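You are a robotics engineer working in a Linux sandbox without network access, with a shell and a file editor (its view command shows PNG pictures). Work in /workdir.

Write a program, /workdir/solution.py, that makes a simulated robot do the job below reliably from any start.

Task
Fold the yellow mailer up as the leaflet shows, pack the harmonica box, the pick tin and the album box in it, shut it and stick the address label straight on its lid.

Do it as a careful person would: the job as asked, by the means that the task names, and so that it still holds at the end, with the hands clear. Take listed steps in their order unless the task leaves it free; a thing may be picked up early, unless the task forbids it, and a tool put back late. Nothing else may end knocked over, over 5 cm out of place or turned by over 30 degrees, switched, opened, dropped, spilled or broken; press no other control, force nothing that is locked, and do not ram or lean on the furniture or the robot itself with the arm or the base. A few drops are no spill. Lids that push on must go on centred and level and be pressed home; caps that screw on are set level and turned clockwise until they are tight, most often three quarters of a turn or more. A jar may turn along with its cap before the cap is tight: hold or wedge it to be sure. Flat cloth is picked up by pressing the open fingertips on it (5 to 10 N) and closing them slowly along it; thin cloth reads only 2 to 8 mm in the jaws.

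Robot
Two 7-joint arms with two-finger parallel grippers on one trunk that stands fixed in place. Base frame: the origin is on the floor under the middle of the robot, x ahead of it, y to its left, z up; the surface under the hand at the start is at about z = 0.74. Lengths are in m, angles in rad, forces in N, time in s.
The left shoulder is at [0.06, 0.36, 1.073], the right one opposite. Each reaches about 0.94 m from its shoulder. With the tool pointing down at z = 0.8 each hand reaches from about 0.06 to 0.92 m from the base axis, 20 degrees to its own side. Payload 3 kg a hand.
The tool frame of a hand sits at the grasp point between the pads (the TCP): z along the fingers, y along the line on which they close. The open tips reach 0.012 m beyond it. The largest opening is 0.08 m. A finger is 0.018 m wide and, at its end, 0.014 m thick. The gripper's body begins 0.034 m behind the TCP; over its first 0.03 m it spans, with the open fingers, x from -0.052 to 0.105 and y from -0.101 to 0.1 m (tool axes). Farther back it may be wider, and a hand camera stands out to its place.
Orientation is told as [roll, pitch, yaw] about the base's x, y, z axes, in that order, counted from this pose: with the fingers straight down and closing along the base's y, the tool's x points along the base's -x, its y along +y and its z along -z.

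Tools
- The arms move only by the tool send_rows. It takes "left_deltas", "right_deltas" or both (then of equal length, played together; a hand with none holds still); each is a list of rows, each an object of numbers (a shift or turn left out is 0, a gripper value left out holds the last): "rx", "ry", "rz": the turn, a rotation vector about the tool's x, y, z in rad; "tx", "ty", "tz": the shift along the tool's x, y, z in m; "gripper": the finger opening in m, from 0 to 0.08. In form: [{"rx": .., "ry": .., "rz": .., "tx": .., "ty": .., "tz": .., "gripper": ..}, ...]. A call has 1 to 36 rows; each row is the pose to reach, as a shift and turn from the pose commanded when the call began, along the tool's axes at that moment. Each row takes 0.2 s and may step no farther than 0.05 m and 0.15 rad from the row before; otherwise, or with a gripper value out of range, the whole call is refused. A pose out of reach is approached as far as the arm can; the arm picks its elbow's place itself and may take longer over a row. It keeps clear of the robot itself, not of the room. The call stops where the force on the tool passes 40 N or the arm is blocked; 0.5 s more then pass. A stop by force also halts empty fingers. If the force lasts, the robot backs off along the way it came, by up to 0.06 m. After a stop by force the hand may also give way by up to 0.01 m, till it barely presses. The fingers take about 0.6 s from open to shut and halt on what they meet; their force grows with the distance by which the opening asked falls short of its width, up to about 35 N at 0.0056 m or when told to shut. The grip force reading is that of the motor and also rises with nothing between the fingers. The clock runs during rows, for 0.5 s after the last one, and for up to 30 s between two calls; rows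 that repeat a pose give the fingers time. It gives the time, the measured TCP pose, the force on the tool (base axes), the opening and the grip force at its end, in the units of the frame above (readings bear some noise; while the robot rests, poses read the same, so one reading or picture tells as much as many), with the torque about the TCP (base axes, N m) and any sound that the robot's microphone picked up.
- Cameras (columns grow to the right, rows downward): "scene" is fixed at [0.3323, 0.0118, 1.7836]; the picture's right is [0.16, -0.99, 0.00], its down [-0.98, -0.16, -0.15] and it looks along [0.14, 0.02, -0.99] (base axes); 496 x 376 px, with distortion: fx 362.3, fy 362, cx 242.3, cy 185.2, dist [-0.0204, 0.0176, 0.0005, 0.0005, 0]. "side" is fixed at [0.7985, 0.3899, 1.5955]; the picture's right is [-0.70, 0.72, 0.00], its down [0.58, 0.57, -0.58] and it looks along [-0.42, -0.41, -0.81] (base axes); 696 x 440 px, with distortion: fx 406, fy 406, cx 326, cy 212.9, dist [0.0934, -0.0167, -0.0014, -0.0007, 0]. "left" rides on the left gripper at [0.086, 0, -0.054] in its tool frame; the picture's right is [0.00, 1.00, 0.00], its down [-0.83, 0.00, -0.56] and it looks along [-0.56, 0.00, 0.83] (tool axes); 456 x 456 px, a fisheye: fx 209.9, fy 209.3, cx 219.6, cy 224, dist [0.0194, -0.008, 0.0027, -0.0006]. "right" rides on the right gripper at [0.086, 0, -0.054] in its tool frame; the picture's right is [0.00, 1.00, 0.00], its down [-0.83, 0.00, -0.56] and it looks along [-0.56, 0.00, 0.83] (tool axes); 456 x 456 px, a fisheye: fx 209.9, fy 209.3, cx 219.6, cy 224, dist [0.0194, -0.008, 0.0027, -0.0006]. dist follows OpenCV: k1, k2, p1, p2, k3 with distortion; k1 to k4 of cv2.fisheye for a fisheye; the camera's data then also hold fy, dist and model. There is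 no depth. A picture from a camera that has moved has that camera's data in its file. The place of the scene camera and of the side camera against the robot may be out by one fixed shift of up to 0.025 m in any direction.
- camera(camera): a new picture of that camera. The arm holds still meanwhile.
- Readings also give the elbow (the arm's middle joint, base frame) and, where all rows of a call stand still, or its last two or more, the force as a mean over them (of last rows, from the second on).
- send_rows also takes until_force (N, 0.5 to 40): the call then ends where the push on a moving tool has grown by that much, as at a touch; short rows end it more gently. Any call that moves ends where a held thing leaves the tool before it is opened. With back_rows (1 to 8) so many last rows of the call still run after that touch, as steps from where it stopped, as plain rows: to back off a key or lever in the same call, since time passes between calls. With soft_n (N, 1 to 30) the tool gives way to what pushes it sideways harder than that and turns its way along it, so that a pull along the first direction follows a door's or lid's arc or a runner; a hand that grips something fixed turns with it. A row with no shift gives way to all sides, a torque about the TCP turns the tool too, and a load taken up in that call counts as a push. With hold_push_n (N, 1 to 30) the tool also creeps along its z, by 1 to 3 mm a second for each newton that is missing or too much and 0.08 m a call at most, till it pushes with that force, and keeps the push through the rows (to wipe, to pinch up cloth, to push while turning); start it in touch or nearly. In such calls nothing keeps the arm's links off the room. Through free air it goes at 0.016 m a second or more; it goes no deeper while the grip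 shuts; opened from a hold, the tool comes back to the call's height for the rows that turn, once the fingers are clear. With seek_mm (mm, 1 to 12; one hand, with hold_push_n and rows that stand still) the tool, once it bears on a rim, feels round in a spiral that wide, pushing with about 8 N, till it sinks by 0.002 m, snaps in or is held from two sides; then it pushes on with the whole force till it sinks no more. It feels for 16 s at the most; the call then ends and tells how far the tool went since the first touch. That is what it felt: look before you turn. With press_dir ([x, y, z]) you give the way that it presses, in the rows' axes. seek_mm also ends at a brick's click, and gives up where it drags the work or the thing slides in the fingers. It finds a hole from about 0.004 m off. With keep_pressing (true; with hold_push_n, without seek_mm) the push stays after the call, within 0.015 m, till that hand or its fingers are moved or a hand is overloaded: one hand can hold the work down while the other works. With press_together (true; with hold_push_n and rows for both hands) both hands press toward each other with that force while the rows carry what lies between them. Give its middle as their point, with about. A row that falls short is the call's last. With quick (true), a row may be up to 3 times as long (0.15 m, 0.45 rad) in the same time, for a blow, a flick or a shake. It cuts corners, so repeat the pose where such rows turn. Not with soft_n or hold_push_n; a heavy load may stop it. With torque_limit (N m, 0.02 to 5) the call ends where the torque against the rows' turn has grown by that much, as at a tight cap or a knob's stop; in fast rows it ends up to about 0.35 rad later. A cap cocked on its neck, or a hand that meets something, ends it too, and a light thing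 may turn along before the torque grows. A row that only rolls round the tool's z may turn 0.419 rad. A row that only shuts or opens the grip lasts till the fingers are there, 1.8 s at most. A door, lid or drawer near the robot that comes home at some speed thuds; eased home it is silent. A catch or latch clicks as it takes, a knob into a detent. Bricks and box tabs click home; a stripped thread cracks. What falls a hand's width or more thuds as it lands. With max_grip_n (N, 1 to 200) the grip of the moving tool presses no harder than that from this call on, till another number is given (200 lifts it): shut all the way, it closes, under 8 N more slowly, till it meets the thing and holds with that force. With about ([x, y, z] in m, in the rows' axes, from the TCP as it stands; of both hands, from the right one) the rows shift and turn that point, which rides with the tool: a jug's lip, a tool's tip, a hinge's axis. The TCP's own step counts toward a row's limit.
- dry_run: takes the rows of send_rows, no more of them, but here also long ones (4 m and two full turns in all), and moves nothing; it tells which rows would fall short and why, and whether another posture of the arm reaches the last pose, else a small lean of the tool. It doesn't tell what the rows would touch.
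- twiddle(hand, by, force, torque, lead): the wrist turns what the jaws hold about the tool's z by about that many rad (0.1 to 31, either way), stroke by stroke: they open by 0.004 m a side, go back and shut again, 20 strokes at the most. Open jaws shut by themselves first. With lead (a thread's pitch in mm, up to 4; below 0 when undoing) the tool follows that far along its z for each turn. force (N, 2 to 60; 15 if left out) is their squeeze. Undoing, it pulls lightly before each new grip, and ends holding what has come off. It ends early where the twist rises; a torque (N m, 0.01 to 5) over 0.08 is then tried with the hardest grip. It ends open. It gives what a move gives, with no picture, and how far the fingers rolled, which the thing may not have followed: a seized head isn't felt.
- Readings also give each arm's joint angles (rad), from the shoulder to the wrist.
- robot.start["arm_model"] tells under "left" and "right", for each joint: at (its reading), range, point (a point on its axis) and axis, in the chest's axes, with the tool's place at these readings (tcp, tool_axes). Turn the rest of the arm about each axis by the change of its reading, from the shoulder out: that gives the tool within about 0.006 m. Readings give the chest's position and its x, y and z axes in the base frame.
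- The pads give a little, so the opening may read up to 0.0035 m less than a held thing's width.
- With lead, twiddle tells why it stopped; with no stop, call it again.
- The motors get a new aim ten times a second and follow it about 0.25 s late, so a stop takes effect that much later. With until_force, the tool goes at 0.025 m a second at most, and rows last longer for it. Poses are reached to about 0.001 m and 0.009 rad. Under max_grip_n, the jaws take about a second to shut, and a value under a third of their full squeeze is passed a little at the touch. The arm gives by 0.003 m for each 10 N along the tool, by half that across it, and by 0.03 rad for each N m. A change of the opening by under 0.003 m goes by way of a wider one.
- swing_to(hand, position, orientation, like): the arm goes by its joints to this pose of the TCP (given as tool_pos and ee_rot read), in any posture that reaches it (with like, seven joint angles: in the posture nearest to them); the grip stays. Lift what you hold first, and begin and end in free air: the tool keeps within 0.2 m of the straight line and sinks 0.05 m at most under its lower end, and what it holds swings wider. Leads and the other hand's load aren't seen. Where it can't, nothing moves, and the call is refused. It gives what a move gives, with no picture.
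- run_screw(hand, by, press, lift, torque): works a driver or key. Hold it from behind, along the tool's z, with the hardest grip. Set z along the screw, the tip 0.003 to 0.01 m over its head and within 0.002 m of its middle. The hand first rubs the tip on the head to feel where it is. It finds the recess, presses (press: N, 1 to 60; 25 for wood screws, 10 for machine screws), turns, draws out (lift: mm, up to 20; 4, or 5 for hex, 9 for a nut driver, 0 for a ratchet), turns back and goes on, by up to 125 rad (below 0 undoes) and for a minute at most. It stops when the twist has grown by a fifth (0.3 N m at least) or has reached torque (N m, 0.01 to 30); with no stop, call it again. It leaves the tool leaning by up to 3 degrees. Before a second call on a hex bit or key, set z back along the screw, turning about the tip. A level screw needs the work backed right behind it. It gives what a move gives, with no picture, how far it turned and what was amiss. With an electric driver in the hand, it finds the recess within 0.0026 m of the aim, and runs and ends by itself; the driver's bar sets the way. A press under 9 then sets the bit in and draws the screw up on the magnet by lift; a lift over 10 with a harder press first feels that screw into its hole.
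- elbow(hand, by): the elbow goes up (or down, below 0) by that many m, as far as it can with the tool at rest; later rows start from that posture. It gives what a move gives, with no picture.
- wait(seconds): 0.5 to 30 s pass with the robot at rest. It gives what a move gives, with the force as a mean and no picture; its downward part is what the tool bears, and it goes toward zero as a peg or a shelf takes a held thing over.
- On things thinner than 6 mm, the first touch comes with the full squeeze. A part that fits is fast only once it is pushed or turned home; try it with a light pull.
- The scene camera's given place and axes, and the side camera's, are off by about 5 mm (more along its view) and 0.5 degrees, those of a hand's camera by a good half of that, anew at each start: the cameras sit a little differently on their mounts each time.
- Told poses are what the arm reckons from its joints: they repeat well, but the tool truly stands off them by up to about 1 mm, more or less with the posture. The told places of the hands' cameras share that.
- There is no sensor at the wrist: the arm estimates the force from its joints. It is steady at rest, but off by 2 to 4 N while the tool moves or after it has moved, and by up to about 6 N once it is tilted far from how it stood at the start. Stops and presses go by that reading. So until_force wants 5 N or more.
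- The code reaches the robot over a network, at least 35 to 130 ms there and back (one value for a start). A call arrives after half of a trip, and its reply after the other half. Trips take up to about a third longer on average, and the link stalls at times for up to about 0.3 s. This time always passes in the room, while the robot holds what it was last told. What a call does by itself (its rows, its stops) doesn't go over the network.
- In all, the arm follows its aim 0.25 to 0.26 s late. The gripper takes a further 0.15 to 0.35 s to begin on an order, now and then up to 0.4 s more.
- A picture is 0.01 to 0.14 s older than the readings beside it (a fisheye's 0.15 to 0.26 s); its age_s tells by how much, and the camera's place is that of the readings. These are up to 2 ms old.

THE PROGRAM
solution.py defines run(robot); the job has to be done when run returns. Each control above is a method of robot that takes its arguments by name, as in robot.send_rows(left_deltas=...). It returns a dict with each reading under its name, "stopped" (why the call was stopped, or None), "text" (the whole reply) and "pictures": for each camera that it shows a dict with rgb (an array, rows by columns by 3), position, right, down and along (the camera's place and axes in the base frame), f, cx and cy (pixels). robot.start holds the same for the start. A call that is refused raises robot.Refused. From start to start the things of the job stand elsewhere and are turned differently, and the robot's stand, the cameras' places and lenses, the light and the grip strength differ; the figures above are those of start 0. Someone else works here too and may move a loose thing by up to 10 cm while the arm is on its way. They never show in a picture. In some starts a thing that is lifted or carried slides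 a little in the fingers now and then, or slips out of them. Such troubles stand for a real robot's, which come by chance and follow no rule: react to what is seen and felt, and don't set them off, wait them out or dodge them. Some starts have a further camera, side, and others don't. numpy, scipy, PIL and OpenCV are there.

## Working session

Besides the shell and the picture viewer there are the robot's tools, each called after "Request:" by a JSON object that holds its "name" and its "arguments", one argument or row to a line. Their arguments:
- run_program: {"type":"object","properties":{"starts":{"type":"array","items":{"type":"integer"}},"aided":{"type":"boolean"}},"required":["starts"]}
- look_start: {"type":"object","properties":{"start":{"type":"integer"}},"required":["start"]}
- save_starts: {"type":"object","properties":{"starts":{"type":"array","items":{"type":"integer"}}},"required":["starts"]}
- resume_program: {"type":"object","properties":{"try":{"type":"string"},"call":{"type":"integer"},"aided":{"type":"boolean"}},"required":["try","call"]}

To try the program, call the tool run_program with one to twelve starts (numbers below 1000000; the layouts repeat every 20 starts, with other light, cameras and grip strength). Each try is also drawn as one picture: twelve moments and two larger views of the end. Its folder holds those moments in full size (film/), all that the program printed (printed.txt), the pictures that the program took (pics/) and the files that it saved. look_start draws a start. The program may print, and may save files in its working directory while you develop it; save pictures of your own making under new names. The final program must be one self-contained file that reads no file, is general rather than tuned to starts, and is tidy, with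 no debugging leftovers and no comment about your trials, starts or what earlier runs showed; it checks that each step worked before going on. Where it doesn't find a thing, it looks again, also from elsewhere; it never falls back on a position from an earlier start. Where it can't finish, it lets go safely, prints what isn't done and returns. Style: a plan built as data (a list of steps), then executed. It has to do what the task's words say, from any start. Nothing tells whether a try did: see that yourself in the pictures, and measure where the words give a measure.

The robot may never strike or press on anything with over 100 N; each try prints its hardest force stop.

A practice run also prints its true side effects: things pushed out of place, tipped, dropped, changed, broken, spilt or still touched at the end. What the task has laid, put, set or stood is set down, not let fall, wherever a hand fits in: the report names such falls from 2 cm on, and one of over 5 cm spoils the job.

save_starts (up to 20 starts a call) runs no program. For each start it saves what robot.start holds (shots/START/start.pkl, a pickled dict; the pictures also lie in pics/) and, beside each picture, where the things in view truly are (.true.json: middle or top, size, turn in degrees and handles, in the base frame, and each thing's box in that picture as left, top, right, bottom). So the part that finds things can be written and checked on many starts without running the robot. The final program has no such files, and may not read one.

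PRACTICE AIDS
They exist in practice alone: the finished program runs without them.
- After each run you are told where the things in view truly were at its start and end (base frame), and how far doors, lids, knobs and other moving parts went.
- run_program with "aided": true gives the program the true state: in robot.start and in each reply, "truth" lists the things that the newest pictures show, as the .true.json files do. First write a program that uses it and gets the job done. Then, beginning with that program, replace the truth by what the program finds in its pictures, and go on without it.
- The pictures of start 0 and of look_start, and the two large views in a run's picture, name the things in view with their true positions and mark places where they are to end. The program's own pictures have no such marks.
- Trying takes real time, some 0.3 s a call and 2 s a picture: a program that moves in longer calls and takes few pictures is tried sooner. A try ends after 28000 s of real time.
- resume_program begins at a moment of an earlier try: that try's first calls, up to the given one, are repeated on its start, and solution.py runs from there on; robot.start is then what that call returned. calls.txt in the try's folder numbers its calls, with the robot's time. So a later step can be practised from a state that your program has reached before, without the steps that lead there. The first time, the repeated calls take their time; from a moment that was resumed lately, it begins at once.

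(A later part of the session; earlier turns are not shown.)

```bash
cd /workdir && ls && cat go.sh && wc -l src/* sim.py
```

```text
arm.py
camt.py
go.sh
kin.py
last.sh
lg.sh
mont.py
pics
runs
shots
sim.py
solution.py
src
start0
tools_truth.py
v
#!/bin/bash
# go.sh FILE 'Sim args' 'after code' : x0+FILE -> solution.py, run on own model
cat /workdir/src/x0.py /workdir/src/s1.py /workdir/src/$1 > /workdir/solution.py; mkdir -p /tmp/w; cd /tmp/w; rm -f replies.jsonl
[ -z "$2" ] && exit
python3 -c "
import sys; sys.path.insert(0,'/workdir')
from sim import *; import solution as S
s=Sim($2); S.${4:-run(s)}
$3"; cat log.txt
   28 src/base0.py
   16 src/e1.py
   12 src/e2.py
    3 src/e3.py
    5 src/e4.py
   10 src/e5.py
    5 src/e6.py
   99 src/s1.py
   84 src/x0.py
  149 sim.py
  411 total
```

```bash
cd /workdir && cat src/x0.py src/s1.py src/e3.py src/e4.py src/e6.py
```

```text
import numpy as np, cv2, pickle, json, time
from scipy.spatial.transform import Rotation as Rot
np.set_printoptions(precision=1,suppress=True,linewidth=200)
_log=open('log.txt','w')
import builtins
def print(*a): builtins.print(*a,file=_log,flush=True)
R0=np.diag([-1.,1,-1]); HANDS=('left','right')
def rot_of(rpy): return Rot.from_euler('xyz',rpy).as_matrix()@R0
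def Rz(a): return Rot.from_euler('z',a,degrees=True).as_matrix()
def Rx(a): return Rot.from_euler('x',a,degrees=True).as_matrix()
def Ry(a): return Rot.from_euler('y',a,degrees=True).as_matrix()
def down(cam):
    "fingers down, camera towards azimuth cam (deg)"
    return Rz(cam+180)@R0
class Frame:
    def __init__(s,x,y,yaw,z=740.): s.o=np.array([x,y,z],float); s.R=Rz(yaw); s.yaw=yaw; s.sg=1
    def side(s,sg): f=Frame(*s.o[:2],s.yaw); f.sg=sg; return f
    def __call__(s,p,R,at=(0,0,12)):
        "world pose (mm) with tool point `at` placed at p"
        if s.sg<0: p=np.array(p)*[-1,1,1]; at=np.array(at)*[1,-1,1]; R=np.diag([-1.,1,1])@R@np.diag([1.,-1,1])
        R=s.R@R; return s.o+s.R@np.array(p,float)-R@np.array(at,float),R
    def inv(s,pose,at=(0,0,12)): return s.R.T@(pose[0]+pose[1]@np.array(at,float)-s.o)
W=Frame(0,0,0)
def ints(v): return '('+','.join('%d'%round(x) for x in v)+')'
class Bot:
    def __init__(s,robot):
        s.r=robot; s.last=robot.start; s.T={}; s.log=[]; s.n=0; s.F=W; s.shown={}
        s.note(robot.start)
        if 'left_tool_pos' not in s.last: s.last=robot.wait(seconds=0.5)
        s.cmd={h:s.pose(h) for h in HANDS}
    def note(s,r):
        open('replies.jsonl','a').write(json.dumps({k:v for k,v in r.items() if k not in ('pictures','text','arm_model')},default=str)+'\n')
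        s.fresh=[t['name'] for t in r.get('truth',[])]
        for t in r.get('truth',[]): s.T[t['name']]=t
    def pose(s,h): return np.array(s.last[h+'_tool_pos'])*1000,rot_of(s.last[h+'_ee_rot'])
    def force(s,h): return np.array(s.last[h+'_ft_force'])
    def box(s):
        m=s.T['yellow mailer']; return Frame(m['centre'][0]*1000,m['centre'][1]*1000,m['yaw'])
    def snap(s,*cams):
        for c in cams:
            r=s.r.camera(camera=c); s.n+=1; s.note(r)
        s.angles(c)
        return r['pictures'][c]
    def state(s,full=False):
        m=s.T['yellow mailer']; A={''.join(w[0] for w in n.split()[2:]):s.T[n]['now'] for n in sorted(s.T) if 'now' in s.T[n]}; s.A=A
        A['box']='%s/%.0f/%d'%(ints(np.array(m['centre'])*1000-[0,0,741.5]),m['yaw'],m['tilt'])
        ch={k:v for k,v in A.items() if (v!=s.shown.get(k) or full if k=='box' else abs(v-(0 if full else s.shown.get(k,0)))>0.9)}; s.shown.update(ch)
        return ' '.join('%s=%s'%(k,v if k=='box' else round(v)) for k,v in ch.items())
    def angles(s,tag=''): print('  #',s.n,tag,s.state(True))
    def wait(s,t): s.last=s.r.wait(seconds=t); s.n+=1; s.note(s.last)
    def move(s,grip={},v=45,w=0.14,hold=0,say=None,left=None,right=None,**opts):
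        T={h:(t if isinstance(t,list) else [t]) for h,t in (('left',left),('right',right)) if t is not None}
        for h in grip: T.setdefault(h,[s.cmd[h]])
        K=max(map(len,T.values())); path={h:[] for h in T}; cur={h:s.cmd[h] for h in T}
        for k in range(K):
            nxt={h:T[h][min(k,len(T[h])-1)] for h in T}
            rv={h:Rot.from_matrix(cur[h][1].T@nxt[h][1]).as_rotvec() for h in T}
            n=max(1,*[int(np.ceil(max(np.linalg.norm(nxt[h][0]-cur[h][0])/v,np.linalg.norm(rv[h])/w))) for h in T])
            for h in T:
                for i in range(1,n+1): path[h].append((cur[h][0]+(nxt[h][0]-cur[h][0])*i/n,cur[h][1]@Rot.from_rotvec(rv[h]*i/n).as_matrix()))
            cur=nxt
        for h in T: path[h]+=[path[h][-1]]*hold
        N=len(path[h])
        for i in range(0,N,36):
            a={}
            for h in T:
                p0,Q=s.cmd[h]; rows=[]
                for j,(p,R) in enumerate(path[h][i:i+36]):
                    row=dict(zip(('tx','ty','tz','rx','ry','rz'),map(float,np.r_[Q.T@(p-p0)/1000,Rot.from_matrix(Q.T@R).as_rotvec()])))
                    if h in grip: row['gripper']=float(np.interp(i+j+1,(0,N),np.broadcast_to(grip[h],2)))/1000
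                    rows.append(row)
                a[h+'_deltas']=rows
            s.last=s.r.send_rows(**a,**opts); s.n+=1; s.note(s.last)
            for h in T: s.cmd[h]=path[h][i:i+36][-1]
            extra=[l for l in s.last['text'].split('\n') if not l.startswith(('left_','right_','time_s','chest','left joints','right joints','stops so far'))]
            if say or extra or s.last.get('touch'):
                print(s.n,say,*['%s e%s F%s g%.0f'%(h[0],ints(s.F.R.T@(s.pose(h)[0]-s.cmd[h][0])),ints(s.F.R.T@s.force(h)),s.last[h+'_gripper_width']*1000) for h in T],s.state(),str(s.last.get('touch','')).replace("'",""))
                if extra: print('   >>',str(extra)[:200] if 'as much as was asked' not in str(extra) else 'touch')
            if s.last['stopped'] or 'hold_push_n' in opts or 'out of reach' in s.last['text']:
                for h in T: s.cmd[h]=s.pose(h)
            if s.last['stopped']: break
        return s.last
def cs(a): return np.cos(np.radians(a)),np.sin(np.radians(a))
O=(0,0,0)
IN=(0,47,12)   # with camera to the front: the finger on the -x side
GRIP=np.array([-62,-56.5,61])
def gripped(B,a=0,z=0): return B(Rx(a)@(GRIP-[0,-56.5,1.5])+[0,-56.5,1.5+z],Rx(a)@Ry(-35)@down(180),O)
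def hold_front(b,B,h,a=18):
    b.move(**{h:[gripped(B,a,100),gripped(B,a)]},grip={h:60},v=30)
    b.move(grip={h:0},hold=4,say='pinch')
def front_ear(b,B,h,w,to=158):
    S=Rx(8)@down(-90)
    def p(e,r=40,z=53): c,s=cs(e); return B((85+r*c+11*s,-56.5+r*s-11*c,z),S,IN)
    b.move(**{w:[p(-25,z=130),p(-25)],h:gripped(B)},grip={w:80})
    b.move(**{w:[p(e) for e in np.linspace(-10,to,8)]},v=8,say='ear'); b.wait(5); b.snap('side')
    b.move(**{w:[p(to-25),p(to-50),p(to-75),p(to-75,z=130)]},v=10,say='off')
def back_ear(b,B,h,w,to=165):
    def p(e,r=44,z=12):
        c,s=cs(e); t=np.clip((e+10)/70,0,1)
        return B((85+r*c+11*s,56.5-r*s+11*c+.2*z,z),Rz(-90*t)@Ry(38-21*t)@down(0),IN)
    b.move(**{w:[p(-30,130,130),p(-30,100,46),p(-30,48,46)]},grip={w:80},say='in')
    b.move(**{w:[p(0,48,46),p(20,47,47),p(40,44,47),p(62,44,45)],h:gripped(B,25)},v=8,say='a')
    b.move(**{w:[p(e) for e in np.linspace(75,to,5)]},v=8,say='ear'); b.wait(5); b.snap('side')
    b.move(**{w:[p(to-25),p(to-50),p(to-80),p(to-80,60,130)]},v=10,say='off')
def right_back(b,B,w):
    def p(y,x=72,z=58): return B((x,y,z),Rz(55)@Ry(45)@down(0))
    b.move(**{w:[B((190,20,150),down(-20)),p(110,150,90),p(100)]},grip={w:0},v=30)
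    b.move(**{w:p(68)},v=6,say='right',hold=3); b.snap('side')
    b.move(**{w:[p(100),p(110,150,90),B((190,20,150),down(-20))]},v=10,say='off')
TIP=lambda g:(0,g/2+14,12)    # outer corner of the inner finger
def side_roll(b,B,h,w,piv=-236,step=False):
    H=Ry(-35)@down(180); S=lambda t,u=1:Ry(t)@down(180+90*u)
    def q(x,z,t,g=0,u=1): return B((x,-4,z),S(t,u),(9*(1-u),(g/2+14)*u,12))
    def arc(a,r,t,u): c,s=cs(a); return q(88+r*c,r*s,t,0,u)
    def rolled(a): return B(Ry(-a)@(GRIP-[piv,0,0])+[piv,0,0],Ry(-a)@H,O)
    def shot(t):
        if step: b.r.shot(t)
    b.move(**{w:q(200,150,20,0,.6)},grip={w:0})
    b.move(**{h:[rolled(4),rolled(8)],w:[q(280,110,55,0,0),q(260,21,55,0,0)]},grip={w:0},say='lift'); shot('lift')
    b.move(**{w:q(220,21,55,0,0)},say='under',v=15); shot('under')
    b.move(**{h:[rolled(3),rolled(0)],w:arc(15,130,55,0)},say='down',v=10,w=.05); shot('down')
    for a,r,t,u in ((35,124,50,0),(55,120,40,.2),(75,118,30,.7),(100,114,20,1)):
        b.move(**{w:arc(a,r,t,u)},say='arc',v=10); shot('a%d'%a)
    b.move(**{w:q(52,110,20,76)},grip={w:(0,76)},say='open',v=6); shot('open'); g0=76
    for x,z,t,g in ((118,58,35,74),(92,58,35,45),(91,52,15,36),(91,42,3,30),(91,37,0,14)):
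        b.move(**{w:B((x,-4,z),S(t),(0,-g/2,12))},grip={w:(g0,g)},say='roll',v=3,w=.06); shot('g%d'%g); g0=g
    b.move(**{w:B((84.5,-4,37),S(0))},grip={w:0},say='shut',hold=5); shot('shut')
    b.move(grip={w:30},say='open',hold=5); shot('open')
def front_wall(b,B,h,w):
    L=down(-90); H=Rx(-22)@down(90)
    def K(psi,phi,al): return Rz(psi)@Rx(al)@Ry(phi)@L
    f1=(-8.5,25,12); f2=(-8.5,-25,12); ht=(8,0,12)
    b.move(**{h:B((0,48,120),H,ht),w:B((0,-150,150),L)},grip={h:70,w:40})
    b.move(**{h:B((0,48,8),H,ht),w:B((-25,-134,5),K(-5,0,0),f1)},v=25)
    b.move(**{h:B((0,48,-3),H,ht),w:B((-25,-134,-1.5),K(-5,0,0),f1)},v=1.5,say='press')
    z0=B.inv(b.pose(w))[2]+.3; print('z0',z0)
    b.move(**{w:[B((-25,-134,z0),K(-5,0,0),f1),B((-25,-124,z0),K(-5,0,0),f1)]},v=1.5,say='edge')
    y0=-124+(B.R.T@(b.pose(w)[0]-b.cmd[w][0]))[1]; print('y0',y0)
    b.move(**{w:[B((-25,y0+3,z0),K(-5,0,0),f1),B((-25,y0+4,z0+9.5),K(-5,9,0),f1)]},v=2,say='f1')
    b.move(**{w:B((25,y0+4,z0+1.6),K(3,9,0),f2)},v=2,w=0.05,say='f2')
    def on(a,d,al,phi=9,push=0):
        c,s=cs(a); return B((25,y0+71-71*c+push,1.5+71*s),K(3,phi,al),(-8.5,-25,12-d))
    b.move(**{w:[on(*t) for t in ((10,9,8,9,3),(16,11,18,9,2),(25,14,25,9,0))]},v=3,say='up')
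    def face(a,r=56): c,s=cs(a); return B((0,-56.5-r*c-1.5*s,1.5+r*s-1.5*c),K(0,0,27),(-8.5,0,12))
    b.move(**{w:[on(40,18,25,5,-1),on(60,20,25,0,-1)]+[face(a) for a in (80,100,115,131)]},v=6,say='over')
    b.wait(5)
    b.move(**{w:[face(110),face(85),face(60),B((0,-150,150),L)]},v=15,say='off')
    b.move(**{h:B((0,48,120),H,ht)},say='off')
def park(b,name,x,y,yaw):
    t=b.T[name]; I=Frame(t['centre'][0]*1000,t['centre'][1]*1000,(t['yaw']-170)%180+170); P=Frame(x,y,yaw); D=down(0)
    b.move(right=[I((0,0,70),D),I((0,0,5),D)],grip={'right':75})
    b.move(grip={'right':0},hold=3,say='grip')
    b.move(right=[I((0,0,35),D),P((0,0,35),D),P((0,0,5),D)],v=25)
    b.move(grip={'right':75},hold=3); b.move(right=P((0,0,120),D))
def home(b): b.move(left=W((450,330,260),down(180)),right=W((450,-330,260),down(180)))
def carry(A,B,pose,n=6,c=(0,50,0)):
    d=(B.yaw-A.yaw+180)%360-180; a=A.o+A.R@c; e=B.o+B.R@c
    return [pose(Frame(*(a+(e-a)*t-Rz(A.yaw+d*t)@c)[:2],A.yaw+d*t)) for t in np.linspace(0,1,n+1)]
def leaning(B,roll=0,z=0,piv=-236):
    R=Ry(-roll); return B(R@(Rx(14)@[25,0,55]+[-piv,-56.5,1.5])+[piv,0,z],R@Rx(14)@down(0),O)
def fetch(b,B,C,h):
    b.move(**{h:[B((25,-85,150),Rx(14)@down(0),O),leaning(B)]},grip={h:60})
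    b.move(grip={h:0},hold=4,say='pinch')
    b.move(**{h:carry(B,C,lambda F:leaning(F,0,4))},v=20,say='carry')
def crease_back(b,C,h,w,to=72):
    H=Rx(-50)@down(-90); ht=(-8,0,12)
    def swung(a): c,s=cs(a); return C(Rx(14)@[25,0,55]+[0,56.5-113*c,1.5+113*s],Rx(14)@down(0),O)
    b.move(**{h:swung(0),w:C((0,260,200),down(-100))},grip={w:70})
    b.move(**{w:[C((0,170,100),H,ht),C((0,88,10),H,ht)]},v=30)
    b.move(**{w:C((0,88,-3),H,ht)},v=2,say='hold')
    b.move(**{h:[swung(a) for a in np.linspace(0,to,8)]},v=8,say='swing'); b.wait(4); b.snap('side')
    b.move(**{h:[swung(a) for a in np.linspace(to,35,4)]},v=10,say='back')
    b.move(**{w:[C((0,88,30),H,ht),C((0,130,130),H,ht),C((0,200,220),H,ht)]},v=15,say='off')
    b.move(**{h:[swung(a) for a in np.linspace(35,0,4)]+[C(Rx(a)@[25,0,55]+[0,-56.5,1.5],Rx(a)@down(0),O) for a in (0,-15,-33)]},v=10,say='down'); b.wait(4)
    b.move(**{h:[C(Rx(a)@[25,0,55]+[0,-56.5,1.5],Rx(a)@down(0),O) for a in (-15,0,14)]},v=10)
def back_wall(b,C,h,w,to=145):
    def on(a,r,t): c,s=cs(a); return C((45,56.5+r*c+1.5*s,1.5+r*s-1.5*c),Rx(-t)@down(-90),(8.5*np.clip((180-t-a)/10,-1,1),0,12))
    b.move(grip={h:60},hold=3); H=Ry(22)@down(0); ht=(8,0,12)
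    b.move(**{h:[leaning(C,z=70),C((172,0,110),H,ht),C((172,0,12),H,ht)],w:[on(35,310,60),on(15,290,70),on(13,240,72)]},grip={h:76,w:0},v=30)
    b.move(**{h:C((172,0,-3),H,ht)},v=2,say='hold'); b.snap('side')
    b.move(**{w:[on(*t) for t in ((25,205,75),(42,172,78),(60,170,78),(78,170,78),(84,64,75),(100,65,57))]},v=15,say='arc')
    b.move(**{w:[on(a,r,45) for a,r in np.linspace((112,67),(to,53),4)]},v=6,say='over'); b.wait(6); b.snap('side')
    b.move(**{w:[on(120,60,50),on(100,60,60),on(82,66,75),on(76,190,78),on(62,290,40)]},v=15,say='off'); b.snap('side')
def run(robot):
    b=Bot(robot); B=b.F=b.box(); b.angles(); h,w='left','right'
    hold_front(b,B,h); back_ear(b,B,h,w); front_ear(b,B,h,w); right_back(b,B,w); side_roll(b,B,h,w)
def run(robot):
    b=Bot(robot); B=b.F=b.box(); b.angles(); home(b)
    if 'album box' in b.T: park(b,'album box',710,-270,270); park(b,'harmonica box',630,-280,270); home(b)
    front_wall(b,B,'right','left'); home(b)
    back_wall(b,b.box(),Frame(450,-10,180),'left','right')
def run(robot,sim=False):
    b=Bot(robot); b.snap('left'); C=b.F=Frame(450,-10,180)
    if sim: fetch(b,b.box(),C,'left')
    else: b.cmd['left']=leaning(C,0,4)
    crease_back(b,C,'left','right'); back_wall(b,C,'left','right')
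```

```bash
cd /workdir && cat sim.py; cat arm.py
```

```text
"own rough model of blank + two hands; same API as the robot (aided)."
import numpy as np, mujoco, cv2, sys
from scipy.spatial.transform import Rotation as Rot
from scipy.spatial import ConvexHull
sys.path.insert(0,'/workdir'); import arm
R0=np.diag([-1.,1,-1]); HANDS=('left','right')
def rect(x0,x1,y0,y1): return [(x0,y0),(x1,y0),(x1,y1),(x0,y1)]
P={'base':(None,(0,0),None,rect(-84.9,84.9,-56.5,56.5),0),
 'fw':('base',(0,-56.5),(-1,0),rect(-85,85,-127.5,-56.5),170),'bw':('base',(0,56.5),(1,0),rect(-85,85,56.5,127.5),170),
 'l':('bw',(0,127.5),(1,0),rect(-77,77,127.5,237),154),
 'tf':('l',(0,237),(1,0),[(-72,237),(72,237),(72,283),(67,296),(54,301),(-54,301),(-67,296),(-72,283)],144)}
FULL={'fw':'front wall','bw':'back wall','l':'lid','tf':'tuck flap'}
for c,n,s in (('r','right',1),('l','left',-1)):
    m=lambda L,t=1:[(s*x,t*y) for x,y in L]
    ear=[(85,59.5),(137,59.5),(137,110),(112,124),(85,126)]
    P[c+'fe']=('fw',(s*85,-90),(0,-s),m(ear,-1),66); P[c+'be']=('bw',(s*85,90),(0,-s),m(ear),66)
    P[c+'ow']=('base',(s*88,0),(0,-s),m(rect(89.5,159.3,-57,57)),113)
    P[c+'wt']=(c+'ow',(s*159.3,0),(0,-s),m(rect(159.3,166.2,-54,54)),108)
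    P[c+'iw']=(c+'wt',(s*166.2,0),(0,-s),m(rect(166.2,235.5,-52,52)),106)
    P[c+'lw']=('l',(s*77,180),(0,-s),m([(77,131),(100,137),(120,150),(133,165),(138,177),(138,209),(77,230)]),99)
    for k,v in dict(fe='front ear',be='back ear',ow='outer wall',wt='wall top',iw='inner wall',lw='lid wing').items(): FULL[c+k]=n+' '+v
def box(x0,x1,y0,y1,z0,z1): return [(x,y,z) for x in (x0,x1) for y in (y0,y1) for z in (z0,z1)]
HG={'body':box(-21,21,-101,101,-105,-34),'flange':box(-32,32,-32,32,-112,-90),'block':box(-52,-21,-17,17,-85,-45),'cam':box(80,116,-16,16,-88,-51),'stalk':box(25,85,-8,8,-95,-74),
    'wrist':[(45*np.cos(a),45*np.sin(a),z) for a in np.arange(0,6.28,.785) for z in (-112,-250)]}
def finger(s): return {'pad':box(-8.5,8.5,0,s*6,-6,11),'tip':[(x*a,s*y,z) for x in (-1,1) for a,y,z in ((8.4,1,11),(7.5,1,12),(7.5,12.5,12),(9,14,10),(9,14,-7),(8.4,1,-7))],
    'shank':[(x*a,s*y,z) for x in (-1,1) for a,y,z in ((9,1,-7),(9,14,-7),(10,26,-22),(10.5,26,-34),(10.5,2,-34))]}
def f3(v): return ' '.join('%.5f'%(x/1000) for x in np.ravel(v))
class Sim:
    class Refused(Exception): pass
    def __init__(s,x=450,y=0,yaw=0,ang={},rest={},k=0.0065,keep=.56,mu=0.55,mup=.5,rho=165,hands=None,err=(0,0,0),lock=()):
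        s.V={}; s.keep=keep; s.err=err; s.k=k
        def geom(n,V,att):
            s.V[n]=V=np.array(V,float); lo,hi=V.min(0),V.max(0)
            if ((V==lo)|(V==hi)).all(): return '<geom name="%s" type="box" pos="%s" size="%s" %s/>'%(n,f3((lo+hi)/2),f3((hi-lo)/2),att)
            return '<geom name="%s" type="mesh" mesh="%s" %s/>'%(n,n,att)
        def body(n):
            par,piv,ax,poly,L=P[n]
            j='<freejoint/>' if par is None else '<joint name="%s" pos="%s" axis="%d %d 0" stiffness="%f" damping="%f" armature="2e-5" solreffriction="0.004 1" solimpfriction=".9999 .9999 .001" range="-170 175"/>'%(n,f3([*piv,0]),*ax,k*L,k*L*.03)
            return '<body name="%s">%s%s%s</body>'%(n,j,geom(n,[(a,b,z) for a,b in poly for z in (-1.5,1.5)],'density="%f" friction="%f"'%(rho,mup)),''.join(body(c) for c in P if P[c][0]==n))
        H=''
        for h in 'LR':
            att='contype="2" conaffinity="1" mass="0.01" priority="2" friction="%f"'
            H+='<body name="%s" gravcomp="1"><inertial pos="0 0 0" mass="3" diaginertia=".03 .03 .03"/>'%h+''.join('<joint name="%s%d" type="slide" axis="%s" stiffness="3000" damping="300"/>'%(h,i,a) for i,a in enumerate(('1 0 0','0 1 0','0 0 1')))+'<joint type="ball" stiffness="33" damping="3.3"/>'
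            H+=''.join(geom(h+n,V,att%.5) for n,V in HG.items())
            for t,sg in (('+',1),('-',-1)):
                H+='<body gravcomp="1"><joint name="%s%s" type="slide" axis="0 %d 0" armature="1" damping="250" range="0 .04"/>'%(h,t,sg)+''.join(geom(h+n+t,V,att%(1. if n=='pad' else mu)) for n,V in finger(sg).items())+'</body>'
            H+='</body>'
        B=body('base')
        xml='<mujoco><option timestep="0.002" integrator="implicitfast" cone="elliptic" impratio="10"/><default><geom solref="0.008 1" solimp=".98 .998 .0005"/></default><asset>%s</asset><worldbody><geom name="table" type="plane" size="2 2 1" pos="0 0 .74" friction=".4" priority="1"/>%s%s</worldbody><equality>%s</equality><actuator>%s</actuator></mujoco>'%(
            ''.join('<mesh name="%s" vertex="%s"/>'%(n,f3(V)) for n,V in s.V.items()),B,H,''.join('<joint joint1="%s+" joint2="%s-" solref=".005 1" solimp=".99 .999 .001"/>'%(h,h) for h in 'LR'),
            ''.join('<position joint="%s%s" kp="12500" forcerange="-35 35"/>'%(h,t) for h in 'LR' for t in '+-'))
        s.m=m=mujoco.MjModel.from_xml_string(xml); s.d=d=mujoco.MjData(m)
        s.names=[n for n in P if n!='base']; s.adr=np.array([m.joint(n).qposadr[0] for n in s.names]); s.locked=set(lock)
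        d.qpos[:3]=x/1000,y/1000,.7415; d.qpos[3:7]=np.cos(np.radians(yaw)/2),0,0,np.sin(np.radians(yaw)/2)
        for n,a in zip(s.names,s.adr): d.qpos[a]=np.radians(ang.get(n,0)); m.qpos_spring[a]=np.radians(ang.get(n,0))*.9
        s.jid=np.array([m.joint(n).id for n in s.names]); s.dof=m.jnt_dofadr[s.jid]; s.L=np.array([P[n][4] for n in s.names]); s.top=np.maximum(.21,np.abs(d.qpos[s.adr])/.58)
        s.ha={h:m.joint(h[0].upper()+'0').qposadr[0] for h in HANDS}; s.g={h:.08 for h in HANDS}
        s.cmd={'left':(np.array([480,300,1050.]),R0),'right':(np.array([480,-300,1050.]),R0)}
        s.q={h:arm.walk(h,np.array([0.082,-0.208,0.08,2.29,0.019,1.058,0.152]),*s.cmd[h])[0] for h in HANDS}
        for h in HANDS:
            s.aim(h,*s.cmd[h]); a=s.ha[h]; d.qpos[a:a+7]=m.qpos_spring[a:a+7]; d.qpos[a+7:a+9]=.04
        s.gn=[m.geom(i).name for i in range(m.ngeom)]; s.touch={}; s.n=0; s.film=[]; s.warn=[]; s.hull={}; s.kin=True; s.every=None
        s.step(50); s.start=s.reply()
    def aim(s,h,p,R):
        a=s.ha[h]; s.m.qpos_spring[a:a+3]=p/1000; s.m.qpos_spring[a+3:a+7]=np.roll(Rot.from_matrix(R).as_quat(),1)
        i=2*HANDS.index(h); s.d.ctrl[i:i+2]=s.g[h]/2 if s.g[h]>0 else -.003
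    def step(s,n):
        m,d=s.m,s.d; f=np.zeros(6)
        for _ in range(n//10):
            mujoco.mj_step(m,d,10)
            q=d.qpos[s.adr]; r=m.qpos_spring[s.adr]; e=q-r
            s.top=np.maximum(s.top,np.abs(q)); k=s.k*s.L*(.21/s.top)**.9
            ex=np.sign(q)*np.maximum(s.keep*np.abs(q)-.092,0)-r
            m.qpos_spring[s.adr]=r+(np.where(ex*q>0,ex,0)-np.maximum(r-1.5*np.abs(q)-.09,0))*.02/1.5
            m.jnt_stiffness[s.jid]=k; m.dof_frictionloss[s.dof]=k*.058*s.top*(s.top>.22); m.dof_damping[s.dof]=k*.03
            for c in 'lr':
                I=[s.names.index(c+t) for t in ('ow','wt','iw')]; a=np.degrees(q[I])
                if c not in s.locked and abs(a[0]-90)<6 and abs(a.sum()-270)<3 and abs(a[1]-90)<25:
                    s.locked.add(c); s.touch['CLICK'+c]=1
                if c in s.locked: m.qpos_spring[s.adr[I]]=np.pi/2; m.jnt_stiffness[s.jid[I]]=8; m.dof_damping[s.dof[I]]=.1
        T={}
        for i,(a,b) in enumerate(d.contact.geom[:d.ncon]):
            a,b=sorted((s.gn[a],s.gn[b]))
            if b=='table' and a[0] not in 'LR' or a=='table': continue
            mujoco.mj_contactForce(m,d,i,f); T[a+':'+b]=T.get(a+':'+b,0)+f[0]
        for k,v in T.items(): s.touch[k]=max(s.touch.get(k,0),v)
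    def F(s,h): a=s.ha[h]; return 3000*(s.d.qpos[a:a+3]-s.m.qpos_spring[a:a+3])
    def angles(s): return {n:round(float(np.degrees(s.d.qpos[a])),1) for n,a in zip(s.names,s.adr)}
    def reply(s,stopped=None):
        d=s.d; r=dict(time_s=d.time,stopped=stopped,text=stopped or 'time_s',pictures={c:None for c in ('left','right','scene','side')})
        for h in HANDS:
            a=s.ha[h]; R=Rot.from_quat(np.roll(d.qpos[a+3:a+7],-1)).as_matrix()
            r.update({h+'_tool_pos':list(d.qpos[a:a+3]),h+'_ee_rot':list(Rot.from_matrix(R@R0).as_euler('xyz')),h+'_ft_force':list(s.F(h)),h+'_gripper_width':round(float(d.qpos[a+7:a+9].sum()),4),h+'_joint angles':list(s.q[h])})
        R=Rot.from_quat(np.roll(d.qpos[3:7],-1)).as_matrix()
        r['truth']=[dict(name='yellow mailer',centre=[round(float(v),4) for v in d.qpos[:3]+np.r_[s.err[:2],0]/1000],yaw=round(float(np.degrees(np.arctan2(R[1,0],R[0,0])))+s.err[2],1),tilt=round(float(np.degrees(np.arccos(min(1,R[2,2]))))))]+[dict(name='yellow mailer '+FULL[n],now=v) for n,v in s.angles().items()]
        r['touch']={k:round(float(v),1) for k,v in s.touch.items() if v>(.15 if k[0] in 'LRC' else 6) and k[1:] not in ('pad+:fw','pad-:fw')}; s.touch={}
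        return r
    def send_rows(s,left_deltas=None,right_deltas=None,**k):
        s.n+=1; D={h:r for h,r in (('left',left_deltas),('right',right_deltas)) if r}; c0=dict(s.cmd); G=(999,); E=0; stop=None
        for i in range(len(list(D.values())[0])):
            old=dict(s.cmd)
            for h,r in D.items():
                r=r[i]; p,R=c0[h]; s.cmd[h]=(p+R@[r.get(a,0)*1000 for a in ('tx','ty','tz')],R@Rot.from_rotvec([r.get(a,0) for a in ('rx','ry','rz')]).as_matrix()); s.g[h]=r.get('gripper',s.g[h])
                if s.kin: s.q[h],e=arm.ik(h,s.q[h],*s.cmd[h]); E=max(E,e)
            if s.kin: G=min(G,arm.gap(s.q['left'],s.q['right'])+(i,))
            rv={h:Rot.from_matrix(old[h][1].T@s.cmd[h][1]).as_rotvec() for h in D}
            for t in (.25,.5,.75,1):
                for h in D: s.aim(h,old[h][0]+(s.cmd[h][0]-old[h][0])*t,old[h][1]@Rot.from_rotvec(rv[h]*t).as_matrix())
                s.step(30 if t in (.25,.75) else 20)
            if s.every and i%s.every==0: s.shot('%d.%d'%(s.n,i))
            for h in HANDS:
                a=s.m.joint(h[0].upper()+'0').dofadr[0]
                if np.linalg.norm(s.d.qfrc_constraint[a:a+3])>40: stop='FORCE STOP %s row %d'%(h,i)
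            if stop:
                for h in HANDS: a=s.ha[h]; s.cmd[h]=(s.d.qpos[a:a+3]*1000,s.cmd[h][1]); s.aim(h,*s.cmd[h])
                break
        for _ in range(5): s.step(50)
        r=s.reply(stop)
        if G[0]<15 or E>1: r['touch']['KIN']=(G,round(E,1))
        return r
    def camera(s,camera): s.n+=1; s.shot(str(s.n)); return s.reply()
    def wait(s,seconds):
        s.n+=1
        for _ in range(int(seconds*5)): s.step(100)
        return s.reply()
    def shot(s,tag): s.film.append((tag,s.d.xpos.copy(),s.d.xmat.copy()))
    def draw(s,fr,az,el,sc=1.0,W=400,Hh=330,c=(0,20,90)):
        "view in the box frame of the first picture; az=-90 looks from the front"
        tag,xp,xm=fr; Rb=s.film[0][2][1].reshape(3,3); Rb=Rot.from_euler('z',np.arctan2(Rb[1,0],Rb[0,0])).as_matrix(); o=s.film[0][1][1]*1000
        a,e=np.radians([az,el]); w=np.array([np.cos(a)*np.cos(e),np.sin(a)*np.cos(e),np.sin(e)]); u=np.array([-np.sin(a),np.cos(a),0]); M=np.array([u,-np.cross(w,u),w])
        im=np.full((Hh,W,3),235,np.uint8); Z=np.full((Hh,W),-1e9); ID=np.zeros((Hh,W),int); YY,XX=np.mgrid[:Hh,:W]
        for gi,(n,V) in enumerate(s.V.items()):
            b=s.m.geom(n).bodyid[0]; X=((V@xm[b].reshape(3,3).T+xp[b]*1000-o)@Rb-c)@M.T*sc+[W/2,Hh/2,0]
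            if n not in s.hull: s.hull[n]=ConvexHull(V).simplices
            col=np.array((230,150,120) if n[0]=='L' else (130,130,240) if n[0]=='R' else (60,200,240))
            for t in s.hull[n]:
                T=X[t]; N=np.cross(T[1]-T[0],T[2]-T[0]); N/=np.linalg.norm(N)+1e-9
                if N@(T[0]-X.mean(0))<0: N=-N
                if N[2]<.02: continue
                k=np.zeros((Hh,W),np.uint8); cv2.fillConvexPoly(k,np.round(T[:,:2]).astype(np.int32),1); yy,xx=np.nonzero(k)
                z=np.clip(T[0,2]-(N[0]*(xx-T[0,0])+N[1]*(yy-T[0,1]))/N[2],T[:,2].min(),T[:,2].max()); g=z>Z[yy,xx]; yy,xx=yy[g],xx[g]
                Z[yy,xx]=z[g]; ID[yy,xx]=gi+1; im[yy,xx]=col*(.6+.4*max(0,N@[.4,-.5,.77]))
        im[1:,1:][(ID[1:,1:]!=ID[:-1,1:])|(ID[1:,1:]!=ID[1:,:-1])]=40
        if el==0: im[int(Hh/2+(c[2]+1.5)*sc):]//=2
        cv2.putText(im,tag,(3,12),0,.45,(0,0,0)); im[:,-1]=0; return im
    def sheet(s,views,cols=4,sel=None,**k):
        ims=[s.draw(f,*v,**k) for f in (s.film if sel is None else [s.film[i] for i in sel]) for v in views]
        while len(ims)%cols: ims.append(ims[0]*0)
        cv2.imwrite('/workdir/v/m.png',np.vstack([np.hstack(ims[i:i+cols]) for i in range(0,len(ims),cols)]))
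"Franka model (mm). Left arm is the mirror image of the right, with equal joint readings."
import numpy as np
from scipy.spatial.transform import Rotation as Rot
LO=np.array([-2.862,-1.728,-2.862,0.105,-2.862,-0.576,-3.648]); HI=np.array([2.862,1.728,2.862,3.037,2.862,3.124,2.077])
MIR=np.diag([1.,-1,1])
DH=[(0,0,0),(0,0,-1),(0,316,1),(82.5,0,1),(-82.5,384,-1),(0,0,1),(88,0,1)]
SG=np.array([1,1,1,-1,1,-1,1.]); OF=np.array([0,0,0,0,0,np.pi,np.pi/4])
def frames(q):
    t=SG*q+OF; p=np.array([60,-360,1073.]); R=np.eye(3); F=[]
    for (a,d,al),x in zip(DH,t):
        p=p+R[:,0]*a
        if al: R=R@np.array([[1,0,0],[0,0,-al],[0,al,0]])
        p=p+R[:,2]*d; c,s=np.cos(x),np.sin(x); R=R@np.array([[c,-s,0],[s,c,0],[0,0,1]]); F.append((p,R))
    c,s=np.cos(.75*np.pi),np.sin(.75*np.pi)
    F.append((p+R[:,2]*207,R@np.array([[c,-s,0],[s,c,0],[0,0,1]])))
    return F
def mirror(h,p,R): return (p,R) if h=='right' else (MIR@p,MIR@R@MIR)
def fk(h,q): return mirror(h,*frames(q)[-1])
REST=np.array([0.1,-0.2,0.1,2.35,0,1.0,-0.785])
def ik(h,q,p,R,it=30,pull=0.0):
    p,R=mirror(h,p,R); q=np.array(q,float)
    for _ in range(it):
        F=frames(q); e=np.r_[(p-F[-1][0])/1000,Rot.from_matrix(R@F[-1][1].T).as_rotvec()*0.3]
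        if np.abs(e).max()<2e-5 and _>0: break
        J=np.array([np.r_[np.cross(f[1][:,2],F[-1][0]-f[0])/1000,f[1][:,2]*0.3]*g for f,g in zip(F,SG)]).T
        w=np.ones(7)
        for k in range(2):
            Ji=w[:,None]*J.T@np.linalg.inv(J*w@J.T+1e-5*np.eye(6)); dq=Ji@e
            if _==0: dq+=(np.eye(7)-Ji@J)@(w*pull*(REST-q)*[1,1,1,1,1,1,0])
            bad=((q+dq>HI)|(q+dq<LO))
            if not bad.any(): break
            w[bad]=1e-3
        q=np.clip(q+dq*min(1,0.2/(np.abs(dq).max()+1e-9)),LO,HI)
    return q,np.abs(e).max()*1000
def line(a,b,r0,r1,n): return [(*(np.array(a)+(np.array(b)-np.array(a))*t),r0+(r1-r0)*t) for t in np.linspace(0,1,n)]
SPH={1:line((0,0,-60),(0,0,70),60,60,3)+line((0,-60,0),(0,-200,0),60,58,4),
 2:line((0,0,-110),(82,50,0),58,56,4),
 3:line((0,0,55),(-82,110,0),56,58,4),
 4:line((0,0,-260),(0,35,-195),56,50,3)+line((0,62,-165),(0,92,-70),36,30,5)+[(0,80,-25,45),(0,72,0,50)],
 5:line((0,0,-20),(0,0,12),48,46,2)+line((88,-30,0),(88,45,0),46,46,4)+[(45,15,8,48)],
 6:[(0,0,70,45),(0,0,90,45),(40,40,82,26),(55,55,82,22)],
 7:line((0,-80,-84),(0,80,-84),24,24,9)+line((0,-82,-54),(0,82,-54),22,22,9)+line((0,0,-25),(0,0,0),24,14,3)+[(97,0,-70,23),(65,0,-82,9),(45,0,-88,9),(-38,0,-56,19),(-38,0,-74,19),(0,0,-100,33)]}
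def spheres(h,q):
    F=frames(np.array(q)); P=[];r=[];L=[]
    for k,S in SPH.items():
        S=np.array(S,float); P.append(F[k][0]+S[:,:3]@F[k][1].T); r+=list(S[:,3]); L+=[k+1]*len(S)
    P=np.vstack(P); return (P if h=='right' else P@MIR),np.array(r),np.array(L)
def gap(ql,qr):
    A,a,la=spheres('left',ql); B,b,lb=spheres('right',qr)
    D=np.linalg.norm(A[:,None]-B,axis=2)-a[:,None]-b; i,j=np.unravel_index(D.argmin(),D.shape); return round(D[i,j]),int(la[i]),int(lb[j])
def walk(h,q,p,R,n=25,pull=0.0):
    p0,R0=fk(h,q); rv=Rot.from_matrix(R0.T@R).as_rotvec()
    for t in np.linspace(0,1,n+1)[1:]: q,e=ik(h,q,p0+(p-p0)*t,R0@Rot.from_rotvec(rv*t).as_matrix(),pull=pull)
    return q,e
```

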